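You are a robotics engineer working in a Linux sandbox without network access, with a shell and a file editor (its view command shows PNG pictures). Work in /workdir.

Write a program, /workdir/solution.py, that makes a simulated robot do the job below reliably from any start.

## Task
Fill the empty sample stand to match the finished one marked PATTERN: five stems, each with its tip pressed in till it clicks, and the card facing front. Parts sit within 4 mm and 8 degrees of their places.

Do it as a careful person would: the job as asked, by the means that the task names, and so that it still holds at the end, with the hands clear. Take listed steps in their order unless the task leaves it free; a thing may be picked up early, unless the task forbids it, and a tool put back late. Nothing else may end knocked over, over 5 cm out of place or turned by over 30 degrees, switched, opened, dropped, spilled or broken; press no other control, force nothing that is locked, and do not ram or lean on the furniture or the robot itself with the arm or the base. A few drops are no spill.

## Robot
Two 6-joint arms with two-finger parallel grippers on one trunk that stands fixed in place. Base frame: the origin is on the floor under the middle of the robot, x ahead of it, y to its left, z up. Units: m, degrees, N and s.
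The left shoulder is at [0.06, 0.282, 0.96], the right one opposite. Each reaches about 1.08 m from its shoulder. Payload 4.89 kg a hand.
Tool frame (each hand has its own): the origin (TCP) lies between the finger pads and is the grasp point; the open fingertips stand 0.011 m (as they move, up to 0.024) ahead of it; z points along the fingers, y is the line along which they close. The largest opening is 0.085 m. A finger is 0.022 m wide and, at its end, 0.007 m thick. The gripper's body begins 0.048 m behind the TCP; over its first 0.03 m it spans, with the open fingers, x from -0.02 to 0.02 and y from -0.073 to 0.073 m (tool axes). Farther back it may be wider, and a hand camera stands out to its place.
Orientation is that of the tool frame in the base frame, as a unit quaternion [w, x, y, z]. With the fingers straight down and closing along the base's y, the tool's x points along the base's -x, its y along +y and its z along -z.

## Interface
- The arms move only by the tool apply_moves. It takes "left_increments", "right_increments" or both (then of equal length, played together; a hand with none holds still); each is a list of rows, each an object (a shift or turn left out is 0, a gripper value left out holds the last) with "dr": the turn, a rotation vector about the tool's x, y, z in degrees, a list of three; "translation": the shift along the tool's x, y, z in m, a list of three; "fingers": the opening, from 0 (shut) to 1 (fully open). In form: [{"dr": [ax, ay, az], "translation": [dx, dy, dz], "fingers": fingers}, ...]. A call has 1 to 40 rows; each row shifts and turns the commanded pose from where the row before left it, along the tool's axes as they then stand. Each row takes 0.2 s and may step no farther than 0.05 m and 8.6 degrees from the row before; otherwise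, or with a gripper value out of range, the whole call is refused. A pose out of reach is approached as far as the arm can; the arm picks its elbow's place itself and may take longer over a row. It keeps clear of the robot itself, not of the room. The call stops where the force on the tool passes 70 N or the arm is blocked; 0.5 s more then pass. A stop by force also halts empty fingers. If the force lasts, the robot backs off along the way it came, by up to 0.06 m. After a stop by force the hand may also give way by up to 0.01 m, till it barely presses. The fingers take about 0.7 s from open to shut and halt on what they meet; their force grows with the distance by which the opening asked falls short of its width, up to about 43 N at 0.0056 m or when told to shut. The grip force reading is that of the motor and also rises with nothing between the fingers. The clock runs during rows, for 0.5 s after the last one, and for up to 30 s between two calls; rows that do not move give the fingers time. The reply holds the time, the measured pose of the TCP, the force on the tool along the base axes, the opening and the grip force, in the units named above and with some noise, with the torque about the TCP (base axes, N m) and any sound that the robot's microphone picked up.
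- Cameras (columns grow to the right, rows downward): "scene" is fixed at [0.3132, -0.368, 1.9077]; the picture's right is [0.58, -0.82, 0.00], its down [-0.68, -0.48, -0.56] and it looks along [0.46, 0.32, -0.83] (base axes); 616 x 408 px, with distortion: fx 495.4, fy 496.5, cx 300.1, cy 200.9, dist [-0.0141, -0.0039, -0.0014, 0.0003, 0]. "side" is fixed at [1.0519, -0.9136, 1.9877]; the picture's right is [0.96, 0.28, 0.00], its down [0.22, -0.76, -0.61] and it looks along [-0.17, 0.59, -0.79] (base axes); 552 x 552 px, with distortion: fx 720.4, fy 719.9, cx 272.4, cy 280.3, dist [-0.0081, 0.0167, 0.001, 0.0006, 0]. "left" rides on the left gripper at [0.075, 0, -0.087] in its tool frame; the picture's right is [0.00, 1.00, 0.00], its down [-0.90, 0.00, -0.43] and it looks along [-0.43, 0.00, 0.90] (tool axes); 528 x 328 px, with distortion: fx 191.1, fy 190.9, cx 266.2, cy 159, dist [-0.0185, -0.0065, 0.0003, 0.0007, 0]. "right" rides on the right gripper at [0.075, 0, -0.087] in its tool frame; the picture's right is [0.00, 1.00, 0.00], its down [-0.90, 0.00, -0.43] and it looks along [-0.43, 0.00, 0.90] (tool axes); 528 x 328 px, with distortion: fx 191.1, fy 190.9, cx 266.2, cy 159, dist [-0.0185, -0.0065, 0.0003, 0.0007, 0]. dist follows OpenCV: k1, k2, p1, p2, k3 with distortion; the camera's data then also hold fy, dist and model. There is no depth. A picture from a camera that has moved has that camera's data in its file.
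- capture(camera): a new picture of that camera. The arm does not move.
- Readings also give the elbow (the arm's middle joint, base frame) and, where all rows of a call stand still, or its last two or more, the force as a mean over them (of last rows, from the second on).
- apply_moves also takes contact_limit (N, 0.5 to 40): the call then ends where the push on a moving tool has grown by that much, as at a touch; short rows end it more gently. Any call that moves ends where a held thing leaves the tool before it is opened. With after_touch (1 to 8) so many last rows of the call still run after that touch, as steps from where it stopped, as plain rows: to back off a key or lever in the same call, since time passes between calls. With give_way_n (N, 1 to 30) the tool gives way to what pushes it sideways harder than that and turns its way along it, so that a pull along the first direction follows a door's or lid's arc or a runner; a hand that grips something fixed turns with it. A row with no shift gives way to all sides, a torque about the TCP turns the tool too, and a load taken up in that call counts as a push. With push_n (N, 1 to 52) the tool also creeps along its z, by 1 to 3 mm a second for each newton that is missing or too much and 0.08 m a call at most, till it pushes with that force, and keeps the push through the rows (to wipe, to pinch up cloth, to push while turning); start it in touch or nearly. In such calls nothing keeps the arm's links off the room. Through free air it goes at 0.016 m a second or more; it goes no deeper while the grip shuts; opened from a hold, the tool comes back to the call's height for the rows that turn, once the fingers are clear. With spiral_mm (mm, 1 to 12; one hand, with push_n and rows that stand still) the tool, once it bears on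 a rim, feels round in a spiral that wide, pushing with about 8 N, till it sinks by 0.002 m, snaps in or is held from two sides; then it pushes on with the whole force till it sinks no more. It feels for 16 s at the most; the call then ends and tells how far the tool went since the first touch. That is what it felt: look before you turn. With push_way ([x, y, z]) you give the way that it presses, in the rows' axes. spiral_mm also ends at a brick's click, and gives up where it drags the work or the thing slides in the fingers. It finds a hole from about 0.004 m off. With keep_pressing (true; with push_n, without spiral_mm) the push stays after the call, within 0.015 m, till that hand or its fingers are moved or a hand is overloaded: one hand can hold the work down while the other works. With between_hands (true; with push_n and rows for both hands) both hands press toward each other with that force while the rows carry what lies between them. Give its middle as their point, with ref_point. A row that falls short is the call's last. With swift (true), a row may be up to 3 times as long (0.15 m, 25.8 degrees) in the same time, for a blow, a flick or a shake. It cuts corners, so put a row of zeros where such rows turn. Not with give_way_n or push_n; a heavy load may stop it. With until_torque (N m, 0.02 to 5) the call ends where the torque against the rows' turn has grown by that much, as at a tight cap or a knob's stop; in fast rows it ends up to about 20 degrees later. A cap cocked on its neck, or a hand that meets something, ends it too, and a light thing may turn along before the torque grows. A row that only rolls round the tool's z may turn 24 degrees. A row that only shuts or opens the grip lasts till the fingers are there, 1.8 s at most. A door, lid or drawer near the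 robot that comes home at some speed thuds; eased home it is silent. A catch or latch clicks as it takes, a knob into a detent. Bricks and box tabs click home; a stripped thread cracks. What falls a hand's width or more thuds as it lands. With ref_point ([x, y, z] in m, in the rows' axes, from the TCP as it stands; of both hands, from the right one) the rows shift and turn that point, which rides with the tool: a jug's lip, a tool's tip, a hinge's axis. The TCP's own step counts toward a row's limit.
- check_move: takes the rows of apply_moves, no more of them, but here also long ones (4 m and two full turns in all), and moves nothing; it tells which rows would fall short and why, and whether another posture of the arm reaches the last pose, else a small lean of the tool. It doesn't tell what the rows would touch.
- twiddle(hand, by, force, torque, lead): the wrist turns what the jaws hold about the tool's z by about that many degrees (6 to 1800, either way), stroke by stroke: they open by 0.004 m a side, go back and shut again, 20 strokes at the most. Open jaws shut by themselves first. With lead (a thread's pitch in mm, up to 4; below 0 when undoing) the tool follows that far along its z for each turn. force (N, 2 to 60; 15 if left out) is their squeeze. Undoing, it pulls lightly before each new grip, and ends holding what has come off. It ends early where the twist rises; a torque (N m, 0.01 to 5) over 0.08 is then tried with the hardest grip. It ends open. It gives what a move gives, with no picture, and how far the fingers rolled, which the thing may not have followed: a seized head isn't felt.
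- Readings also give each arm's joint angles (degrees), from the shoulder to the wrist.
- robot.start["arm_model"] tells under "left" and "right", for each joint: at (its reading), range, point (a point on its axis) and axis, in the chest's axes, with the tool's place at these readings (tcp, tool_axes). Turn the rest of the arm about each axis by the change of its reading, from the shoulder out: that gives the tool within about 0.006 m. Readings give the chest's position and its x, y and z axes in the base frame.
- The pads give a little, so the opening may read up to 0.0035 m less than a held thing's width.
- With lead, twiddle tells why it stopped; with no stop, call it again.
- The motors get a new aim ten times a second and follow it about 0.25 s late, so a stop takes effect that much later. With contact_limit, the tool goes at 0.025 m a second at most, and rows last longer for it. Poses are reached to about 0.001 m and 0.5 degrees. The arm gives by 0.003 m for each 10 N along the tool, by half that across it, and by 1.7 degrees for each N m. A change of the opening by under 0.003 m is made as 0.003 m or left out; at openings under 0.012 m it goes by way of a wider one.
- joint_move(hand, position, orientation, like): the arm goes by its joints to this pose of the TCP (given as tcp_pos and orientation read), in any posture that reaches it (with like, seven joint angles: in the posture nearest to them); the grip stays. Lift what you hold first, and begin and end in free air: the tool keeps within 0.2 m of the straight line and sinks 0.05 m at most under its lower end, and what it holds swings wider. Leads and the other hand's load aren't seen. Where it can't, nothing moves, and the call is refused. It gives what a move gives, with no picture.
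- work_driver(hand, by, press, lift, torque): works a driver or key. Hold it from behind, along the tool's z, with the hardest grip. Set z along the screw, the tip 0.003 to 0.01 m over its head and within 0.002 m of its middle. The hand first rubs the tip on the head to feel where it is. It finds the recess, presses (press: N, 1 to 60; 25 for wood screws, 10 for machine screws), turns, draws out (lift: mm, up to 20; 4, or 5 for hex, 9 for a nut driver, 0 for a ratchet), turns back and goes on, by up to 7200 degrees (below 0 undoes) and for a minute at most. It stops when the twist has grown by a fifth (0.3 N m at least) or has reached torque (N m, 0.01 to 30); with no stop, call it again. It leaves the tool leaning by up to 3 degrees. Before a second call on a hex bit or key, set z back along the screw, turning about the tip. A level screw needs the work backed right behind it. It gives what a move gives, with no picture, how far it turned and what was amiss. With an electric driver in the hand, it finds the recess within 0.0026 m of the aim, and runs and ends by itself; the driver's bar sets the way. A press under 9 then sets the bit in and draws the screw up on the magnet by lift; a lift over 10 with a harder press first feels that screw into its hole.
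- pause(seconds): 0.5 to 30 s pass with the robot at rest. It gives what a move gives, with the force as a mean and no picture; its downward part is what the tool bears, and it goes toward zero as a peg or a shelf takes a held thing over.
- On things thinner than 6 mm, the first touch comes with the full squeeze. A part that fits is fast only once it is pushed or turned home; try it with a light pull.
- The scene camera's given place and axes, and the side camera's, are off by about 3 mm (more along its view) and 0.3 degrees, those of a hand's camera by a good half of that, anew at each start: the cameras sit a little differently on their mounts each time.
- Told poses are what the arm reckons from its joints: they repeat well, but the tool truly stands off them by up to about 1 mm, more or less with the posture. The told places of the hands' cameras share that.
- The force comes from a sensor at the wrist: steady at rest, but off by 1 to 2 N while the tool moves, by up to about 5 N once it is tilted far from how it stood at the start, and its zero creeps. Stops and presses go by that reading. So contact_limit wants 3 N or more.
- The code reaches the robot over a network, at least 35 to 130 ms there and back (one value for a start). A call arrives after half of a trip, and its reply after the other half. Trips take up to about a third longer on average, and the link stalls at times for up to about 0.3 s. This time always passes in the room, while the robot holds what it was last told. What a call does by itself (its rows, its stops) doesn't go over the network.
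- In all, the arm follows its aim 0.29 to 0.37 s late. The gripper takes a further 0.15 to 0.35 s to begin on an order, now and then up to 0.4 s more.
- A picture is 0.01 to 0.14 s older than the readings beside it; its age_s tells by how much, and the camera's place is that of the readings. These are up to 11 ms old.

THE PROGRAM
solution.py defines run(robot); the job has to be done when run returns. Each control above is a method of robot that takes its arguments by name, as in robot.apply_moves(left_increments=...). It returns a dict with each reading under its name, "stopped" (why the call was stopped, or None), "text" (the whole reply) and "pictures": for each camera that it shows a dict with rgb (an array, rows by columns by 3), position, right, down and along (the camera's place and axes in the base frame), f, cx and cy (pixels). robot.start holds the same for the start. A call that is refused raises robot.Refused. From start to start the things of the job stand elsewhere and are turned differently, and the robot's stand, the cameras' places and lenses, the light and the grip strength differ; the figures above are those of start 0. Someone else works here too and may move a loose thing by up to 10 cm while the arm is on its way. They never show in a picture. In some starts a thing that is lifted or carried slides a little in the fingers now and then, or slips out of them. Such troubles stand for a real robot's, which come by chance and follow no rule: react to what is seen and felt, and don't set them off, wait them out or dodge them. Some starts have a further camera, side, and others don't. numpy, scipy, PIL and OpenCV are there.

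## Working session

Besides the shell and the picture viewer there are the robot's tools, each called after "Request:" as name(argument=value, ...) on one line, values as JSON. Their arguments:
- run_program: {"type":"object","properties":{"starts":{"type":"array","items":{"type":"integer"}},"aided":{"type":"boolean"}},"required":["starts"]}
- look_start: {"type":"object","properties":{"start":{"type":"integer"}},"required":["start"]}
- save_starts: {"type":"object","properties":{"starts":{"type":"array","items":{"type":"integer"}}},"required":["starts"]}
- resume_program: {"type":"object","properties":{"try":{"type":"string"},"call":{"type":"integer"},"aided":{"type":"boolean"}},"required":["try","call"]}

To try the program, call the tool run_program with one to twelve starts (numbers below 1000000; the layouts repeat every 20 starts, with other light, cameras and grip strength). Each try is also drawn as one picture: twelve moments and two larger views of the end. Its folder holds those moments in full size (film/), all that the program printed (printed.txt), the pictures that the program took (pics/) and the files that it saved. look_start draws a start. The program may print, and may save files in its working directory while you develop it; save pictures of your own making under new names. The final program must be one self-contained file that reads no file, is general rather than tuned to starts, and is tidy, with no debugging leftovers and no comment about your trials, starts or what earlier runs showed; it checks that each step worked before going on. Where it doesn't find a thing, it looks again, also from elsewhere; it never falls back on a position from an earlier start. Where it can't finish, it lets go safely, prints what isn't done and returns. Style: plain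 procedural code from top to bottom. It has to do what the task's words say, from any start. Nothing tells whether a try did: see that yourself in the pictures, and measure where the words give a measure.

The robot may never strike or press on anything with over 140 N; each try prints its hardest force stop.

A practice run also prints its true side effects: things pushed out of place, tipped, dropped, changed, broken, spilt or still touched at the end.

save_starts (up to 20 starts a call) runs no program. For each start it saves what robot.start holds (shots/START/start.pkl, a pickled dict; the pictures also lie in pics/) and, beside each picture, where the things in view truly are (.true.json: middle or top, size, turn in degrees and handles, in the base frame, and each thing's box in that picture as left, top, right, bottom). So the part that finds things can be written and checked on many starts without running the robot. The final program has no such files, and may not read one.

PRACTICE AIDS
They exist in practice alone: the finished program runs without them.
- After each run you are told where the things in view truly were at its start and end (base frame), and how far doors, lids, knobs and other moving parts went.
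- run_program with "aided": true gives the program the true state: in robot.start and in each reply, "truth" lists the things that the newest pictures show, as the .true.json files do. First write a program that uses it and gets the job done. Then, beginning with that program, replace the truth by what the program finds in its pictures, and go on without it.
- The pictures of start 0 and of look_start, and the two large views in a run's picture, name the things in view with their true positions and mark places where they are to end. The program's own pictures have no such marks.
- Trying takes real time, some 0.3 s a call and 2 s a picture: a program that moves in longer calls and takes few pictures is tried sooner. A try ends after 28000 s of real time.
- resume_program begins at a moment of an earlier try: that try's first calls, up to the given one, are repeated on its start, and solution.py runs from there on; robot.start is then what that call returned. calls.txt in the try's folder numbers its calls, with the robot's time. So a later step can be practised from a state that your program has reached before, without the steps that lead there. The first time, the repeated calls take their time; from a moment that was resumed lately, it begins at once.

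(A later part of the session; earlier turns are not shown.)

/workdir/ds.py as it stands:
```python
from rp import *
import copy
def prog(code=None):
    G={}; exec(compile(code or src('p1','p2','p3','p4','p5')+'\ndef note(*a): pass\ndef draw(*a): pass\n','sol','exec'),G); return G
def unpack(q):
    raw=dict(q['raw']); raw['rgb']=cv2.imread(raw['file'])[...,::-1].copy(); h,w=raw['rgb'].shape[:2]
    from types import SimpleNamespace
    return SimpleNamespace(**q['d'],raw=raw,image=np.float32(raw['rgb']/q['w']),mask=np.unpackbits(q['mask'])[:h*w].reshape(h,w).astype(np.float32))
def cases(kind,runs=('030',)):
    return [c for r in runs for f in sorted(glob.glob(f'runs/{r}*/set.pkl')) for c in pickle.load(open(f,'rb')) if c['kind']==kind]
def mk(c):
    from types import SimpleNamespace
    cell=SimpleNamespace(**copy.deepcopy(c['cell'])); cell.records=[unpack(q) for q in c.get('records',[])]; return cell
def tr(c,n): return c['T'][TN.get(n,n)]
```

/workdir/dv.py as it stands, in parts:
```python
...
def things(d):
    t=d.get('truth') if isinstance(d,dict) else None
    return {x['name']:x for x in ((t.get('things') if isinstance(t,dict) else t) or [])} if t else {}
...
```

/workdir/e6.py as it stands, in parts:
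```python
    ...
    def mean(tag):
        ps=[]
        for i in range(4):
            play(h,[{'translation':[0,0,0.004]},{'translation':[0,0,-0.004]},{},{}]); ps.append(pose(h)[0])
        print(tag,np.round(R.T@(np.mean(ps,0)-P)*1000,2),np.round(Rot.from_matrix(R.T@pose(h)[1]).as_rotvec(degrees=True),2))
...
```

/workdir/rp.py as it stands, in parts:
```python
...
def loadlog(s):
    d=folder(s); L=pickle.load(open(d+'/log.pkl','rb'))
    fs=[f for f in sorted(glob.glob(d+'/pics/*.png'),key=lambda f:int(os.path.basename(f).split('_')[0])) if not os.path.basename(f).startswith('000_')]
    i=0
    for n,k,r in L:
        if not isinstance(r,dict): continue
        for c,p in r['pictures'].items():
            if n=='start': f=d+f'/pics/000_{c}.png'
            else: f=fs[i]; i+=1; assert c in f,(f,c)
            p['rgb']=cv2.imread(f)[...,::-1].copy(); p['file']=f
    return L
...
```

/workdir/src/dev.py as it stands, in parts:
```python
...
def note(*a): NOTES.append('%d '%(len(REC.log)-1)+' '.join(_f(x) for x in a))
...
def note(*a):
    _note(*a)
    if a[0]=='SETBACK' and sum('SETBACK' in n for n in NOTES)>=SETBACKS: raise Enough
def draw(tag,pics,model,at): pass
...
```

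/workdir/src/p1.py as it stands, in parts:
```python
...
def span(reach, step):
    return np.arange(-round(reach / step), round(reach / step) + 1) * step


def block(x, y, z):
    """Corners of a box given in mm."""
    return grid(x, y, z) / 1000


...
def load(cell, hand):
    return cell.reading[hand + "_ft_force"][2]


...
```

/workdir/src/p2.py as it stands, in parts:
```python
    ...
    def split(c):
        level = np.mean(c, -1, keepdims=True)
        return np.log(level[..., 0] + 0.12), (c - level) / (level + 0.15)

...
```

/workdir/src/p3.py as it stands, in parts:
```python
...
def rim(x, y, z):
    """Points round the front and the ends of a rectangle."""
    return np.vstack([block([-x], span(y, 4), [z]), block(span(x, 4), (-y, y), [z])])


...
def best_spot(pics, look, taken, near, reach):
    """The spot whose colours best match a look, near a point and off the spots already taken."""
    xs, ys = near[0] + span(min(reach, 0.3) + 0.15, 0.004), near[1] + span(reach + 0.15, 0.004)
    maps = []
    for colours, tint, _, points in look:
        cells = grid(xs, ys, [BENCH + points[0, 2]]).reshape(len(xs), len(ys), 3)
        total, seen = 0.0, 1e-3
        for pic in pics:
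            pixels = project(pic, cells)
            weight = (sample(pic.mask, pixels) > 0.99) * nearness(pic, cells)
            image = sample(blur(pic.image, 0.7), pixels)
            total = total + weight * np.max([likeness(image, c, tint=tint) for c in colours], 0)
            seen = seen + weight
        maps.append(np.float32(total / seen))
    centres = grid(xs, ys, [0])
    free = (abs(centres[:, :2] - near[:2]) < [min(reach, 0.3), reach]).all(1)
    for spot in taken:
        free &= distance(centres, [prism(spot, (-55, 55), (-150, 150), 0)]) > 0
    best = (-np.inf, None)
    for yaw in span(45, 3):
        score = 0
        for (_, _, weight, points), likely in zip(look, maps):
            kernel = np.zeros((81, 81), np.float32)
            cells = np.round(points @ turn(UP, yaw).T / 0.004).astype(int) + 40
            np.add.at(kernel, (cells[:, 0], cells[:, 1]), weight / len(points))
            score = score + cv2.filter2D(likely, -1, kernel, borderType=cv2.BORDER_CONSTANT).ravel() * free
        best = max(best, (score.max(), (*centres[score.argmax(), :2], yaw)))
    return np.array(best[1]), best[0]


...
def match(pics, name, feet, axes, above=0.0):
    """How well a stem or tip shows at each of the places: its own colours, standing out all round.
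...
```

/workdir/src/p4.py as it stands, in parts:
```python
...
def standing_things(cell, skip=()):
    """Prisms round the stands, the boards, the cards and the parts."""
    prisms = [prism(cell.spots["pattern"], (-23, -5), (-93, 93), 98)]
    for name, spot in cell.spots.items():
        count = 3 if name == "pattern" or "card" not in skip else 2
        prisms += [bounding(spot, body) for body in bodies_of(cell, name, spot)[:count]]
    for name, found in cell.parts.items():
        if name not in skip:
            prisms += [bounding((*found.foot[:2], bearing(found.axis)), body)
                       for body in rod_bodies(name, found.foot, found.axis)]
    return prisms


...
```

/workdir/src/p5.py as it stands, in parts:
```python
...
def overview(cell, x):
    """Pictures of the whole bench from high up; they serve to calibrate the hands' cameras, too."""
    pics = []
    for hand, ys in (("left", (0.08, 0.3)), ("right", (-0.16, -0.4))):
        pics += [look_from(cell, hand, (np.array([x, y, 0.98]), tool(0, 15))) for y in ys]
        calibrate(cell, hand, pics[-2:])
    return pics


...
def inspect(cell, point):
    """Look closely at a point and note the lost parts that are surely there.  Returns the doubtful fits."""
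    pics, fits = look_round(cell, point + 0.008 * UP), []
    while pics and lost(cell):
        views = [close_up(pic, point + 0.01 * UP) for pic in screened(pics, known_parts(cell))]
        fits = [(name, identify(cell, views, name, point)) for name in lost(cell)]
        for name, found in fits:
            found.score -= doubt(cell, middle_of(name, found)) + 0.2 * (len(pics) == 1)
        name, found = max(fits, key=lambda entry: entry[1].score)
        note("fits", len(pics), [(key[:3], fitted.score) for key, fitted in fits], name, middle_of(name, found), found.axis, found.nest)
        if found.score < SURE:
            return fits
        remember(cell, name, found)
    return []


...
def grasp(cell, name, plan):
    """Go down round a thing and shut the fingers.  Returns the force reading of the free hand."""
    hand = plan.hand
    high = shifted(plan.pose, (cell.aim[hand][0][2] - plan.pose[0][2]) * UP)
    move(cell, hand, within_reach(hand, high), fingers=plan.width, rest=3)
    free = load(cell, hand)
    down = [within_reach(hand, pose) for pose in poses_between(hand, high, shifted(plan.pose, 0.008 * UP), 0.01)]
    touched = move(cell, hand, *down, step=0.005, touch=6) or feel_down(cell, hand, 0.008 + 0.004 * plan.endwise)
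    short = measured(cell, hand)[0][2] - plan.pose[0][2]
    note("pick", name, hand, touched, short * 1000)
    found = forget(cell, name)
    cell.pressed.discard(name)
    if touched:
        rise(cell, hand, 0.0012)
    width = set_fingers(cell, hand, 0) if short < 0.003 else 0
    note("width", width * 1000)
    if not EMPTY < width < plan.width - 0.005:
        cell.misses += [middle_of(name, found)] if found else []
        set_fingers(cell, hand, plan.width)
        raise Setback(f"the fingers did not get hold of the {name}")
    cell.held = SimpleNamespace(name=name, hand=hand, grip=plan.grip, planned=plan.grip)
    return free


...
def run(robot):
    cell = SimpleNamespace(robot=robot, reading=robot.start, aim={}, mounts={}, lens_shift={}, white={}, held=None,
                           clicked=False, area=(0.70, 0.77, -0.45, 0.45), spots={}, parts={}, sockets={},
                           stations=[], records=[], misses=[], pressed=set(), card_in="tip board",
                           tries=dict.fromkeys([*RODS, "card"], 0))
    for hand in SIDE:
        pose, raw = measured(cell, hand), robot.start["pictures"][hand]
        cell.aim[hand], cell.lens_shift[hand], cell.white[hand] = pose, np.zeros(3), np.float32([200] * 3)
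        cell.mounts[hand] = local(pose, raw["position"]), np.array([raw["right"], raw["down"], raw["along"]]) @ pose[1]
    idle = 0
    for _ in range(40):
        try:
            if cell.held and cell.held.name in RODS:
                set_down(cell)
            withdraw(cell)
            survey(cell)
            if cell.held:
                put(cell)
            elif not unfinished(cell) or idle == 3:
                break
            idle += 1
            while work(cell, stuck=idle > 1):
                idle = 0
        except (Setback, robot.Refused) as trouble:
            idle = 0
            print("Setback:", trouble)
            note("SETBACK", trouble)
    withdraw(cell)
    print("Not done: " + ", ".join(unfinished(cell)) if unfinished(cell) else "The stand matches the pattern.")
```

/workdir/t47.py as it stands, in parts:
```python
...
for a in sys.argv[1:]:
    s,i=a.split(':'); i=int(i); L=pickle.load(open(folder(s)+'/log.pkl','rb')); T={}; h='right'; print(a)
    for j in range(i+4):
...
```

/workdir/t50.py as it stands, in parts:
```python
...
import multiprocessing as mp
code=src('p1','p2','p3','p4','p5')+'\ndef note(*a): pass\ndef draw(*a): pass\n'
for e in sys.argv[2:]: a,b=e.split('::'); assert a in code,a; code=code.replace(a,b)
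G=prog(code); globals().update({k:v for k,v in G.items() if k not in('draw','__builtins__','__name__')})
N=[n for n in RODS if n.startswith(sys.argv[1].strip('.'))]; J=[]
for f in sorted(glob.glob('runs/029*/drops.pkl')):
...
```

View /workdir/v/a.png

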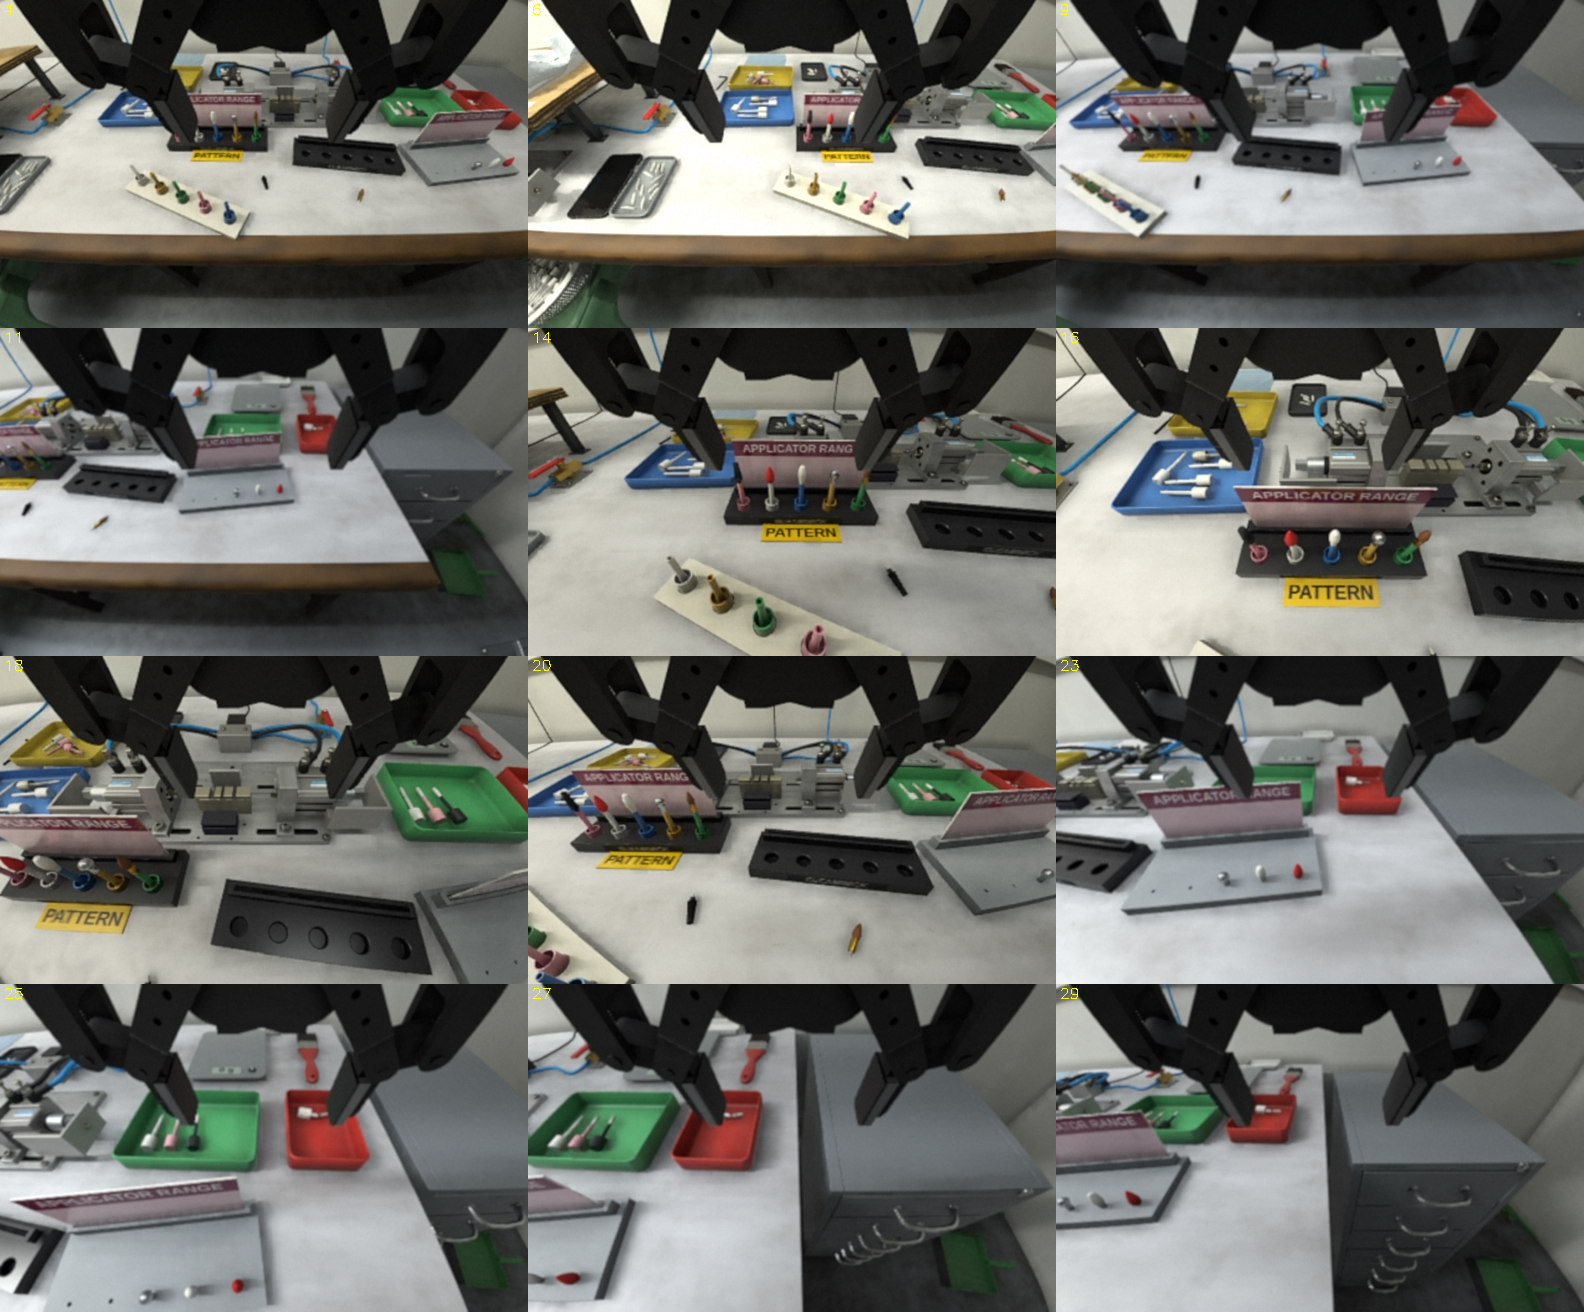

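```bash
cd /workdir && ls runs | sed 's/_.*//' | uniq -c | tr '\n' ' '; cat mkset.py | head -40; df -h . | tail -1
```

```text
      1 002       1 003       1 004       1 005       1 006       1 007       1 008       1 009       1 010       1 011       1 012       1 013      10 014      10 015       1 016       1 017       1 018       4 019       8 020       1 021       1 022       1 023       1 024       1 025      10 026       1 027       8 028      10 029       8 030      10 031       3 032      10 033 # collect the inputs of look_round / suspects / plan_rescue with the truth, by replay
from rp import *
import multiprocessing as mp, copy
def pack(p):
    w=p.raw['rgb'].reshape(-1,3).sum(0)/p.image.reshape(-1,3).astype(float).sum(0)
    d={k:v for k,v in vars(p).items() if k not in('image','mask','raw')}
    return dict(d=d,w=w,mask=np.packbits(p.mask>0.5),raw={k:v for k,v in p.raw.items() if k!='rgb'})
def snap(cell): return copy.deepcopy({k:v for k,v in vars(cell).items() if k not in('robot','reading','records')})
def one(d):
    out=[]
    def patch(G):
        lr,su,pr=G['look_round'],G['suspects'],G['approach']
        def T(): return copy.deepcopy(G['REC'].truth)
        def look_round(cell,point):
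            pics=lr(cell,point); out.append(dict(kind='inspect',d=d,i=len(G['REC'].log)-1,cell=snap(cell),point=point,pics=[pack(p) for p in pics],lost=G['lost'](cell),T=T(),records=[pack(p) for p in cell.records])); return pics
        def suspects(cell,pics,records,names):
            out.append(dict(kind='suspects',d=d,i=len(G['REC'].log)-1,cell=snap(cell),pics=[pack(p) for p in pics],records=[pack(p) for p in records],lost=names,T=T())); return su(cell,pics,records,names)
        def approach(cell,name,planner):
            if planner is G['plan_rescue']: out.append(dict(kind='rescue',d=d,i=len(G['REC'].log)-1,cell=snap(cell),name=name,T=T()))
            return pr(cell,name,planner)
        sp=G['sight_part']
        def sight_part(cell,pic,name):
            out.append(dict(kind='sight',d=d,i=len(G['REC'].log)-1,cell=snap(cell),name=name,pics=[pack(pic)],T=T())); return sp(cell,pic,name)
        G.update(sight_part=sight_part,look_round=look_round,suspects=suspects,approach=approach)
    try: replay(d,patch=patch)
    except Exception as e: print(d,repr(e))
    pickle.dump(out,open(d+'/set.pkl','wb')); return d,len(out)
if __name__=='__main__':
    cv2.setNumThreads(1)
    for o in mp.Pool(2).imap_unordered(one,[d for r in sys.argv[1:] for d in sorted(glob.glob(f'runs/{r}*'))],1): print(*o,flush=True)
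/dev/vda        252G  7.3G   74G   9% /
```

```bash
cd /workdir && cat > t53.py <<'E'
# dataset of first looks: calibrated overview pictures + truth
from ds import *
from types import SimpleNamespace
import multiprocessing as mp
G=prog()
def pack(p):
    w=p.raw['rgb'].reshape(-1,3).sum(0)/p.image.reshape(-1,3).astype(float).sum(0)
    d={k:v for k,v in vars(p).items() if k not in('image','mask','raw')}
    return dict(d=d,w=w,mask=np.packbits(p.mask>0.5),raw={k:v for k,v in p.raw.items() if k!='rgb'})
def one(d):
    try:
        L=pickle.load(open(d+'/log.pkl','rb'))
        fs=[f for f in sorted(glob.glob(d+'/pics/*.png'),key=lambda f:int(os.path.basename(f).split('_')[0])) if not os.path.basename(f).startswith('000_')]
        st=L[0][2]; caps=[]; T={}; r0=st; i=0
        for n,k,r in L:
            if not isinstance(r,dict): continue
            T.update(things(r))
            if n=='capture':
                c=k['camera']; p=r['pictures'][c]; p['file']=fs[i]; p['rgb']=cv2.imread(fs[i])[...,::-1].copy(); i+=1; caps.append((c,p,r0))
                if len(caps)==4: break
            else: r0=r
        if len(caps)<4 or [c[0] for c in caps]!=['left','left','right','right']: return None
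        cell=SimpleNamespace(area=(0.70,0.77,-0.45,0.45),spots={},card_in='tip board',reading=st,mounts={},lens_shift={h:np.zeros(3) for h in G['SIDE']},white={h:np.float32([200]*3) for h in G['SIDE']})
        for h in G['SIDE']:
            pose=G['measured'](cell,h); raw=st['pictures'][h]
            cell.mounts[h]=G['local'](pose,raw['position']),np.array([raw['right'],raw['down'],raw['along']])@pose[1]
        pics=[]
        for c,p,r in caps:
            cell.reading=r; pics.append(G['picture'](cell,c,p))
            if len(pics)%2==0: G['calibrate'](cell,c,pics[-2:])
        return dict(d=d,pics=[pack(p) for p in pics],T=T,at=pics[0].pose[0])
    except Exception as e: print(d,repr(e))
if __name__=='__main__':
    cv2.setNumThreads(1)
    R=[r for r in mp.Pool(2).map(one,sorted(os.path.dirname(f) for f in glob.glob('runs/*/log.pkl'))) if r]
    pickle.dump(R,open('first.pkl','wb')); print(len(R)); print(set(tuple(np.round(r['at'],2)) for r in R))
E
export OMP_NUM_THREADS=1 OPENBLAS_NUM_THREADS=1; time python3 t53.py
```

```text
82
{(np.float64(0.58), np.float64(0.08), np.float64(0.98))}
real	0m15.091s
user	0m24.796s
sys	0m2.429s
```

```bash
cd /workdir && cat > t54.py <<'E'
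# first look: true score, best false score, and edge supports
from ds import *
from types import SimpleNamespace
import multiprocessing as mp
G=prog(); R=pickle.load(open('first.pkl','rb'))
TT={'pattern':'pattern stand','stand':'empty sample stand','tip board':'tip board','stem board':'stem board'}
def true_spot(T,n):
    t=T[TT[n]]; yaw=t['yaw']+90; c=np.array(t['centre'])
    if n=='pattern': pass
    return np.array([c[0],c[1],yaw])
def one(r):
    pics=[unpack(q) for q in r['pics']]; cell=SimpleNamespace(card_in='tip board',spots={}); out=[]; spots=[]
    for n in G['LOOKS']:
        ts=true_spot(r['T'],n); taken=list(spots); c=[]
        for k in range(2):
            sp,sc=G['best_spot'](pics,G['LOOKS'][n],taken,(0.74,0),0.55)
            near=sorted(pics,key=lambda pic: np.linalg.norm(pic.eye[:2]-sp[:2]+[0.08,0]))[:3]
            fs,sup=G['fit_spot'](cell,near,n,sp)
            c.append((np.hypot(*(sp-ts)[:2])<0.035,sc,sup,sp,fs,ts)); taken.append(sp)
        out.append(c); spots.append(ts)
    return r['d'],out
if __name__=='__main__':
    cv2.setNumThreads(1)
    O=mp.Pool(2).map(one,R); pickle.dump(O,open('t54.pkl','wb'))
    for j,n in enumerate(G['LOOKS']):
        tr_=np.array([[x[1],x[2]] for d,o in O for x in o[j] if x[0]]); fa=np.array([[x[1],x[2]] for d,o in O for x in o[j] if not x[0]])
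        print(n,len(tr_),'true',np.percentile(tr_,[0,5,50],axis=0).T.round(2).tolist(),'false',np.percentile(fa,[50,95,100],axis=0).T.round(2).tolist())
        m=sorted((o[j][0][1]-o[j][1][1] if o[j][0][0] else -1,d[-3:],[(bool(x[0]),round(float(x[1]),2),round(x[2],2),x[3].round(2).tolist()) for x in o[j]]) for d,o in O)
        for x in m[:6]: print('   ',round(x[0],2),*x[1:])
E
export OMP_NUM_THREADS=1 OPENBLAS_NUM_THREADS=1; time python3 t54.py
```

```text
pattern 82 true [[1.68, 1.74, 1.85], [0.45, 0.53, 0.64]] false [[0.94, 1.5, 1.53], [0.29, 0.57, 0.6]]
    0.44 122 [(True, 1.96, 0.74, [0.71, 0.24, 0.0]), (False, 1.52, 0.54, [1.04, 0.46, 0.0])]
    0.44 122 [(True, 1.94, 0.63, [0.71, 0.24, 0.0]), (False, 1.5, 0.33, [1.04, 0.51, -45.0])]
    0.45 142 [(True, 1.84, 0.69, [0.71, 0.25, 0.0]), (False, 1.38, 0.29, [1.04, 0.51, -45.0])]
    0.48 202 [(True, 1.98, 0.67, [0.71, 0.25, 0.0]), (False, 1.5, 0.31, [1.04, 0.44, -42.0])]
    0.56 195 [(True, 2.08, 0.65, [0.69, 0.18, 0.0]), (False, 1.53, 0.2, [1.04, 0.52, 45.0])]
    0.56 155 [(True, 2.09, 0.72, [0.69, 0.18, 0.0]), (False, 1.53, 0.26, [1.04, 0.43, -45.0])]
stand 82 true [[0.61, 0.65, 0.8], [0.46, 0.58, 0.75]] false [[0.46, 0.54, 0.56], [0.1, 0.22, 0.44]]
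    0.22 112 [(True, 0.77, 0.63, [0.76, -0.09, -6.0]), (False, 0.56, 0.07, [0.52, 0.42, 0.0])]
    0.23 129 [(True, 0.78, 0.76, [0.76, -0.02, 6.0]), (False, 0.55, 0.19, [0.52, 0.46, 0.0])]
    0.24 119 [(True, 0.78, 0.73, [0.78, -0.08, -6.0]), (False, 0.54, 0.13, [0.52, 0.42, 0.0])]
    0.24 139 [(True, 0.77, 0.69, [0.78, -0.08, -6.0]), (False, 0.53, 0.09, [0.52, 0.42, 0.0])]
    0.25 149 [(True, 0.78, 0.75, [0.75, -0.01, 9.0]), (False, 0.53, 0.17, [0.52, 0.46, 0.0])]
    0.25 133 [(True, 0.78, 0.85, [0.8, -0.08, 12.0]), (False, 0.53, 0.04, [0.52, -0.45, 0.0])]
tip board 78 true [[0.4, 0.64, 0.95], [0.13, 0.29, 0.66]] false [[0.58, 0.71, 0.76], [0.18, 0.25, 0.34]]
    -1 122 [(False, 0.37, 0.18, [0.71, -0.29, 3.0]), (False, 0.28, 0.34, [0.76, 0.26, 0.0])]
    -1 122 [(False, 0.38, 0.22, [0.71, -0.28, 3.0]), (False, 0.28, 0.22, [0.73, 0.4, -33.0])]
    -1 142 [(False, 0.4, 0.32, [0.76, 0.26, 0.0]), (True, 0.4, 0.82, [0.66, -0.28, 0.0])]
    -1 192 [(False, 0.52, 0.11, [0.82, -0.55, 9.0]), (False, 0.5, 0.08, [0.75, -0.52, 42.0])]
    -1 202 [(False, 0.37, 0.18, [0.71, -0.3, 3.0]), (False, 0.3, 0.21, [0.73, 0.4, -33.0])]
    0.08 180 [(True, 0.7, 0.31, [0.84, -0.37, 0.0]), (False, 0.62, 0.15, [0.9, -0.5, 36.0])]
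stem board 82 true [[0.63, 0.71, 1.08], [0.44, 0.5, 0.64]] false [[0.34, 0.4, 0.47], [0.31, 0.81, 0.9]]
    0.32 189 [(True, 0.7, 0.59, [0.65, 0.24, 15.0]), (False, 0.38, 0.44, [1.01, 0.48, 3.0])]
    0.34 188 [(True, 0.75, 0.69, [0.71, 0.29, 3.0]), (False, 0.41, 0.37, [1.02, 0.46, 6.0])]
    0.34 141 [(True, 0.64, 0.54, [0.75, 0.22, 6.0]), (False, 0.3, 0.29, [0.96, 0.38, 3.0])]
    0.38 194 [(True, 0.66, 0.56, [0.73, 0.34, 0.0]), (False, 0.28, 0.18, [0.91, 0.35, -33.0])]
    0.38 150 [(True, 0.71, 0.86, [0.62, 0.19, 3.0]), (False, 0.33, 0.2, [0.68, 0.16, -45.0])]
    0.4 182 [(True, 0.78, 0.56, [0.55, 0.22, 3.0]), (False, 0.38, 0.84, [0.48, 0.08, 0.0])]
real	5m11.587s
user	9m9.439s
sys	0m16.959s
```

```bash
cd /workdir && cat > t55.py <<'E'
from t54 import *
seen=set(); C={k:[] for k in range(4)}
for r in R:
    pics=[unpack(q) for q in r['pics']]; ts=true_spot(r['T'],'tip board'); row=[]; cols=[]
    for k,(colours,tint,w,points) in enumerate(G['LOOKS']['tip board']):
        P=G['carry'](G['on_bench'](ts),points); tot=0; sw=1e-3; cc=0
        for pic in pics:
            px=G['project'](pic,P); wt=(G['sample'](pic.mask,px)>0.99)*G['nearness'](pic,P); im=G['sample'](G['blur'](pic.image,0.7),px)
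            tot=tot+wt*G['likeness'](im,colours[0],tint=tint); sw=sw+wt; cc=cc+wt[:,None]*im
        row.append(np.mean(tot/sw)); cols.append((np.median((cc/sw[:,None])[sw>0.01],0).round(2) if (sw>0.01).any() else None,round(np.mean(sw>0.01),2)))
    lay=int(r['d'].split('start')[1])%20
    if np.dot(row,[1,-1,.5,.5])<0.8 or lay not in seen: print(r['d'][-3:],ts.round(2),np.round(row,2),round(np.dot(row,[1,-1,.5,.5]),2),*cols[0],*cols[2],*cols[3])
    seen.add(lay)
E
python3 t55.py
```

```text
110 [ 0.72 -0.35  4.  ] [0.16 0.01 0.65 0.77] 0.86 [0.87 0.66 0.71] 1.0 [1.02 0.88 0.91] 1.0 [0.94 0.95 0.97] 1.0
111 [ 0.86 -0.24  3.  ] [0.33 0.   0.61 0.78] 1.02 [0.62 0.43 0.48] 1.0 [0.83 0.73 0.75] 1.0 [0.71 0.73 0.74] 1.0
112 [ 0.76 -0.35  7.  ] [0.18 0.03 0.59 0.74] 0.82 [0.59 0.45 0.49] 1.0 [0.73 0.64 0.67] 1.0 [0.69 0.7  0.72] 1.0
113 [ 0.77 -0.38  0.  ] [0.21 0.01 0.57 0.8 ] 0.89 [0.54 0.41 0.45] 1.0 [0.74 0.65 0.68] 1.0 [0.7  0.72 0.73] 1.0
114 [ 0.81 -0.17 -9.  ] [0.22 0.01 0.5  0.77] 0.84 [0.52 0.37 0.43] 1.0 [0.73 0.65 0.68] 1.0 [0.71 0.72 0.74] 1.0
115 [ 0.67 -0.33  0.  ] [0.15 0.01 0.46 0.54] 0.65 [0.6  0.49 0.51] 1.0 [0.82 0.74 0.75] 1.0 [0.95 0.99 1.  ] 1.0
116 [ 0.82 -0.33  0.  ] [0.19 0.   0.59 0.8 ] 0.88 [0.63 0.48 0.53] 1.0 [0.75 0.66 0.69] 1.0 [0.7  0.72 0.74] 1.0
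117 [ 0.81 -0.24  3.  ] [0.16 0.01 0.44 0.68] 0.71 [0.53 0.41 0.45] 1.0 [0.67 0.6  0.63] 1.0 [0.69 0.72 0.73] 1.0
118 [ 0.86 -0.37  0.  ] [0.28 0.01 0.61 0.88] 1.02 [0.61 0.43 0.49] 1.0 [0.75 0.66 0.68] 1.0 [0.7  0.72 0.73] 1.0
119 [ 0.76 -0.32 -2.  ] [0.18 0.01 0.52 0.77] 0.82 [0.54 0.4  0.44] 1.0 [0.69 0.61 0.64] 1.0 [0.68 0.7  0.71] 1.0
122 [ 0.67 -0.28  0.  ] [0.16 0.   0.16 0.08] 0.27 [0.76 0.6  0.66] 1.0 [1.08 1.02 1.03] 1.0 [1.02 1.11 1.11] 1.0
122 [ 0.67 -0.28  0.  ] [0.16 0.   0.16 0.08] 0.28 [0.77 0.6  0.65] 1.0 [1.07 1.   1.02] 1.0 [1.02 1.11 1.1 ] 1.0
123 [ 0.76 -0.21  4.  ] [0.21 0.01 0.58 0.79] 0.89 [0.59 0.44 0.49] 1.0 [0.75 0.66 0.69] 1.0 [0.75 0.77 0.78] 1.0
126 [ 0.87 -0.23  0.  ] [0.24 0.03 0.56 0.84] 0.92 [0.6  0.43 0.49] 1.0 [0.75 0.67 0.69] 1.0 [0.69 0.71 0.72] 1.0
129 [ 0.77 -0.28  0.  ] [0.21 0.01 0.61 0.83] 0.91 [0.62 0.46 0.51] 1.0 [0.8  0.71 0.74] 1.0 [0.8  0.82 0.83] 1.0
120 [ 0.87 -0.38  0.  ] [0.2  0.02 0.48 0.79] 0.82 [0.66 0.49 0.56] 1.0 [0.76 0.68 0.71] 1.0 [0.74 0.77 0.78] 1.0
125 [ 0.87 -0.38  0.  ] [0.27 0.03 0.58 0.83] 0.95 [0.6  0.44 0.5 ] 1.0 [0.75 0.66 0.69] 1.0 [0.7  0.71 0.73] 1.0
127 [ 0.67 -0.18  0.  ] [0.19 0.07 0.55 0.84] 0.81 [0.6  0.46 0.51] 1.0 [0.76 0.67 0.69] 1.0 [0.84 0.86 0.87] 1.0
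132 [ 0.76 -0.35  7.  ] [0.17 0.02 0.59 0.58] 0.73 [0.6  0.46 0.51] 1.0 [0.73 0.64 0.68] 1.0 [0.7  0.72 0.75] 1.0
135 [ 0.67 -0.33  0.  ] [0.18 0.   0.32 0.47] 0.57 [0.66 0.52 0.56] 1.0 [0.91 0.84 0.86] 1.0 [0.95 1.01 1.01] 1.0
121 [ 0.87 -0.28 -1.  ] [0.23 0.   0.64 0.87] 0.98 [0.67 0.51 0.56] 1.0 [0.82 0.72 0.74] 1.0 [0.72 0.73 0.75] 1.0
124 [ 0.87 -0.23  0.  ] [0.22 0.03 0.51 0.89] 0.9 [0.52 0.38 0.41] 1.0 [0.64 0.56 0.57] 1.0 [0.7  0.71 0.71] 1.0
128 [ 0.81 -0.23  1.  ] [0.22 0.   0.64 0.74] 0.91 [0.66 0.49 0.54] 1.0 [0.83 0.73 0.76] 1.0 [0.7  0.71 0.73] 1.0
137 [ 0.81 -0.24  3.  ] [0.15 0.01 0.38 0.58] 0.62 [0.6  0.46 0.53] 1.0 [0.73 0.65 0.7 ] 1.0 [0.74 0.76 0.79] 1.0
139 [ 0.76 -0.32 -2.  ] [0.15 0.01 0.58 0.61] 0.74 [0.55 0.42 0.47] 1.0 [0.73 0.65 0.68] 1.0 [0.66 0.68 0.7 ] 1.0
142 [ 0.67 -0.28  0.  ] [0.22 0.   0.19 0.09] 0.36 [0.75 0.58 0.64] 1.0 [1.04 0.97 0.98] 1.0 [1.06 1.16 1.14] 1.0
147 [ 0.67 -0.18  0.  ] [0.19 0.09 0.59 0.81] 0.8 [0.58 0.43 0.48] 1.0 [0.82 0.73 0.75] 1.0 [0.84 0.87 0.87] 1.0
152 [ 0.76 -0.35  7.  ] [0.17 0.02 0.59 0.66] 0.78 [0.61 0.48 0.53] 1.0 [0.76 0.67 0.7 ] 1.0 [0.73 0.75 0.77] 1.0
153 [ 0.77 -0.38  0.  ] [0.14 0.01 0.47 0.81] 0.77 [0.48 0.37 0.41] 1.0 [0.61 0.54 0.56] 1.0 [0.7  0.72 0.73] 1.0
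155 [ 0.67 -0.33  0.  ] [0.22 0.   0.38 0.35] 0.58 [0.67 0.5  0.55] 1.0 [0.92 0.84 0.86] 1.0 [0.97 1.03 1.03] 1.0
165 [ 0.87 -0.38  0.  ] [0.22 0.04 0.46 0.6 ] 0.71 [0.62 0.45 0.52] 1.0 [0.75 0.67 0.71] 1.0 [0.71 0.73 0.75] 1.0
180 [ 0.87 -0.38  0.  ] [0.18 0.03 0.38 0.62] 0.66 [0.59 0.45 0.5 ] 1.0 [0.75 0.68 0.71] 1.0 [0.72 0.74 0.76] 1.0
182 [ 0.67 -0.28  0.  ] [0.22 0.   0.16 0.12] 0.36 [0.78 0.6  0.66] 1.0 [1.08 1.01 1.02] 1.0 [0.99 1.08 1.08] 1.0
183 [ 0.76 -0.21  4.  ] [0.12 0.01 0.44 0.67] 0.67 [0.5  0.4  0.43] 1.0 [0.62 0.55 0.58] 1.0 [0.74 0.76 0.78] 1.0
186 [ 0.87 -0.23  0.  ] [0.17 0.01 0.42 0.51] 0.63 [0.63 0.48 0.55] 1.0 [0.77 0.68 0.73] 1.0 [0.83 0.85 0.88] 1.0
187 [ 0.67 -0.18  0.  ] [0.23 0.06 0.51 0.65] 0.74 [0.58 0.42 0.46] 1.0 [0.87 0.78 0.8 ] 1.0 [0.84 0.88 0.89] 1.0
202 [ 0.67 -0.28  0.  ] [0.21 0.   0.19 0.12] 0.36 [0.75 0.61 0.65] 1.0 [1.03 0.96 0.98] 1.0 [1.05 1.14 1.13] 1.0
192 [ 0.76 -0.35  7.  ] [0.09 0.02 0.36 0.49] 0.49 [0.48 0.39 0.42] 1.0 [0.59 0.53 0.56] 1.0 [0.71 0.73 0.76] 1.0
195 [ 0.67 -0.33  0.  ] [0.13 0.01 0.33 0.31] 0.45 [0.67 0.54 0.58] 1.0 [0.9  0.83 0.84] 1.0 [0.89 0.95 0.95] 1.0
```

```bash
cd /workdir && cat > t56.py <<'E'
# tune the look of the tip board: margin of the true spot over the best false one
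from t54 import *
code=src('p1','p2','p3','p4','p5')+'\ndef note(*a): pass\ndef draw(*a): pass\n'
code=code.replace("    best = (-np.inf, None)\n","    best = (-np.inf, None); ALL.clear()\n").replace("        best = max(best, (score.max()","        ALL.append((score,centres,yaw))\n        best = max(best, (score.max()")
G=prog(code); G['ALL']=[]
for k in('block','span','rim','MAROON','ROSE','GREY','YELLOW','BLACK','CREAM'): globals()[k]=G[k]
BAND=[(0.58,0.44,0.49),(0.78,0.6,0.66)]; FACE=[(0.7,0.62,0.65),(1.0,0.91,0.93)]; GR=[(0.72,0.74,0.76)]
ends=(-114,-110,-106,106,110,114)
V={'old':G['LOOKS']['tip board'],
 'a':[(BAND,0.02,1,block(span(4,4)+40,span(92,4),[93])),(BAND,0.02,-1,block(span(4,4)+40,ends,[93])),(FACE,0.012,1,block([40],span(92,4),[60])),(FACE,0.012,-1,block([40],ends,[60])),(GR,0.02,0.5,block(span(40,4)-10,span(104,4),[14])),(GR,0.02,-0.5,rim(68,126,0))],
 'b':[(BAND,0.02,1,block(span(4,4)+40,span(92,4),[93])),(BAND,0.02,-1,block(span(4,4)+40,ends,[93])),(FACE,0.012,1,block([40],span(92,4),[45])),(FACE,0.012,-1,block(span(8,4)+16,span(92,4),[14])),(GR,0.02,0.5,block(span(40,4)-10,span(104,4),[14])),(GR,0.02,-0.5,rim(68,126,0))],
}
exec(open('t56x.py').read())
def one(r):
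    pics=[unpack(q) for q in r['pics']]; cell=SimpleNamespace(card_in='tip board'); ts=true_spot(r['T'],'tip board'); out={}
    sp={'pattern':true_spot(r['T'],'pattern')+[0.011,0,0],'stand':true_spot(r['T'],'stand')}
    hid=G['screened'](pics,[b for n,s in sp.items() for b in G['bodies_of'](cell,n,s)])
    for v in sys.argv[1:]:
        s,sc=G['best_spot'](pics if v=='old' else hid,V[v],sp.values(),(0.74,0),0.55); A=G['ALL']; S=np.max([a[0] for a in A],0); far=np.hypot(*(A[0][1][:,:2]-ts[:2]).T)>0.1
        out[v]=(S[~far].max(),S[far].max(),*((s-ts)*[1000,1000,1]),*A[0][1][far][S[far].argmax()][:2])
    return r['d'],out
if __name__=='__main__':
    cv2.setNumThreads(1); O=mp.Pool(2).map(one,R)
    for v in sys.argv[1:]:
        M=np.array([o[v] for d,o in O]); print(v,'true',np.percentile(M[:,0],[0,5,50]),'false',np.percentile(M[:,1],[50,95,100]),'err',np.percentile(abs(M[:,2:5]),[50,95,100],axis=0).T.round(0).tolist(),M[:,2:5].mean(0))
        for i in np.argsort(M[:,0]-M[:,1])[:4]: print('   ',O[i][0][-3:],M[i].round(2))
E
echo > t56x.py; export OMP_NUM_THREADS=1 OPENBLAS_NUM_THREADS=1; time python3 t56.py old a b
```

```text
old true [0.37  0.455 0.944] false [0.657 0.76  0.81 ] err [[14.0, 41.0, 90.0], [2.0, 12.0, 544.0], [0.0, 3.0, 4.0]] [-5.695  5.476 -0.451]
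    192 [   0.51    0.52   55.   -202.      2.      0.82   -0.55]
    142 [  0.4    0.4   90.   544.     0.     0.76   0.26]
    180 [  0.7    0.66 -22.     8.     0.     0.87  -0.48]
    202 [  0.37   0.3   42.   -20.     3.     0.73   0.4 ]
a true [1.091 1.21  1.729] false [0.783 0.923 0.956] err [[6.0, 10.0, 14.0], [4.0, 9.0, 12.0], [1.0, 3.0, 7.0]] [-5.11   3.817  0.5  ]
    110 [ 1.11  0.6   3.    7.   -1.    0.73 -0.45]
    148 [ 1.16  0.62 -6.    9.   -1.    0.78 -0.14]
    161 [ 1.09  0.55 -7.   12.   -2.    0.84 -0.18]
    190 [ 1.22  0.66 -5.    3.    2.    0.73 -0.45]
b true [1.064 1.354 1.748] false [0.741 0.854 0.868] err [[5.0, 8.0, 13.0], [2.0, 8.0, 12.0], [0.0, 3.0, 5.0]] [-3.988  2.207  0.756]
    148 [ 1.06  0.53 -6.    5.   -1.    0.77 -0.14]
    141 [ 1.12  0.56 -7.    8.    1.    0.88 -0.18]
    161 [ 1.12  0.5  -7.   12.   -2.    0.88 -0.18]
    131 [ 1.54  0.87 -7.    3.    0.    0.82 -0.15]
real	2m20.752s
user	4m13.532s
sys	0m1.054s
```

```bash
cd /workdir && cat > t57.py <<'E'
import glob,re,numpy as np,collections
S=collections.defaultdict(list)
for f in sorted(glob.glob('runs/0[23][0-9]_*/notes.txt')):
    if int(f[5:8])<26: continue
    for l in open(f):
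        m=re.match(r'(\d+) spot (.*) \[.*\] 0 (\S+)',l)
        if m: S['spot '+m[2]+(' first' if int(m[1])<35 else '')].append((float(m[3]),f[5:17],m[1]))
        m=re.match(r'(\d+) found (.*) \[.*\] (\S+)',l)
        if m: S['found '+m[2]+(' first' if int(m[1])<35 else '')].append((float(m[3]),f[5:17],m[1]))
        m=re.match(r'(\d+) card \[(\S+) (\S+)\]',l)
        if m: S['card max'].append((max(float(m[2]),float(m[3])),f[5:17],m[1])); S['card min'].append((-min(float(m[2]),float(m[3])),f[5:17],m[1]))
for k in sorted(S): v=sorted(S[k]); print(k,len(v),'median',v[len(v)//2][0],[(a,b[-3:],c) for a,b,c in v[:(16 if k=='card max' else 5)]])
E
python3 t57.py
```

```text
card max 270 median 0.224 [(0.004, '192', '660'), (0.004, '192', '741'), (0.005, '192', '816'), (0.005, '192', '894'), (0.006, '191', '480'), (0.006, '193', '397'), (0.006, '193', '493'), (0.007, '188', '428'), (0.007, '188', '446'), (0.007, '197', '482'), (0.007, '197', '529'), (0.007, '197', '623'), (0.008, '191', '462'), (0.008, '196', '437'), (0.008, '196', '749'), (0.008, '196', '911')]
card min 270 median -0.005 [(-0.011, '141', '630'), (-0.009, '160', '838'), (-0.009, '199', '443'), (-0.008, '141', '29'), (-0.008, '141', '482')]
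found pattern 90 median 2.0 [(1.7, '195', '356'), (1.8, '202', '179'), (1.8, '202', '277'), (1.8, '202', '353'), (1.8, '202', '649')]
found pattern first 23 median 2.0 [(1.8, '202', '28'), (1.8, '195', '29'), (1.9, '181', '29'), (1.9, '184', '29'), (1.9, '198', '29')]
found stand 90 median 0.563 [(0.483, '193', '397'), (0.488, '193', '493'), (0.527, '192', '1057'), (0.527, '192', '1100'), (0.533, '195', '564')]
found stand first 23 median 0.735 [(0.666, '192', '29'), (0.679, '186', '29'), (0.704, '190', '29'), (0.711, '202', '28'), (0.712, '183', '29')]
found stem board 14 median 1.1 [(0.632, '192', '1057'), (0.639, '192', '1100'), (1.0, '190', '193'), (1.1, '187', '123'), (1.1, '202', '179')]
found stem board first 23 median 1.2 [(0.813, '189', '29'), (0.855, '192', '29'), (0.906, '188', '29'), (1.1, '180', '29'), (1.1, '181', '29')]
found tip board 40 median 0.876 [(0.504, '186', '315'), (0.628, '192', '470'), (0.628, '192', '634'), (0.63, '192', '616'), (0.639, '192', '405')]
found tip board first 23 median 0.92 [(0.543, '192', '29'), (0.572, '186', '29'), (0.675, '183', '29'), (0.776, '202', '28'), (0.796, '193', '29')]
spot pattern 90 median 0.698 [(0.497, '185', '368'), (0.499, '193', '493'), (0.518, '193', '397'), (0.57, '183', '406'), (0.583, '192', '660')]
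spot pattern first 23 median 0.68 [(0.496, '193', '29'), (0.543, '185', '29'), (0.575, '182', '29'), (0.598, '194', '29'), (0.607, '183', '29')]
spot stand 90 median 0.726 [(0.497, '192', '1057'), (0.521, '192', '1100'), (0.526, '192', '966'), (0.542, '182', '415'), (0.564, '195', '564')]
spot stand first 23 median 0.754 [(0.57, '183', '29'), (0.578, '193', '29'), (0.592, '198', '29'), (0.641, '185', '29'), (0.656, '195', '29')]
spot stem board 180 median 0.868 [(0.525, '185', '368'), (0.559, '182', '300'), (0.569, '192', '966'), (0.661, '163', '349'), (0.665, '138', '413')]
spot stem board first 23 median 0.759 [(0.51, '199', '29'), (0.596, '190', '29'), (0.606, '184', '29'), (0.617, '185', '29'), (0.634, '189', '29')]
spot tip board 145 median 0.533 [(0.105, '192', '305'), (0.342, '184', '443'), (0.351, '180', '767'), (0.368, '139', '586'), (0.37, '180', '785')]
spot tip board first 23 median 0.71 [(0.139, '192', '29'), (0.485, '199', '29'), (0.5, '184', '29'), (0.508, '193', '29'), (0.573, '182', '29')]
```

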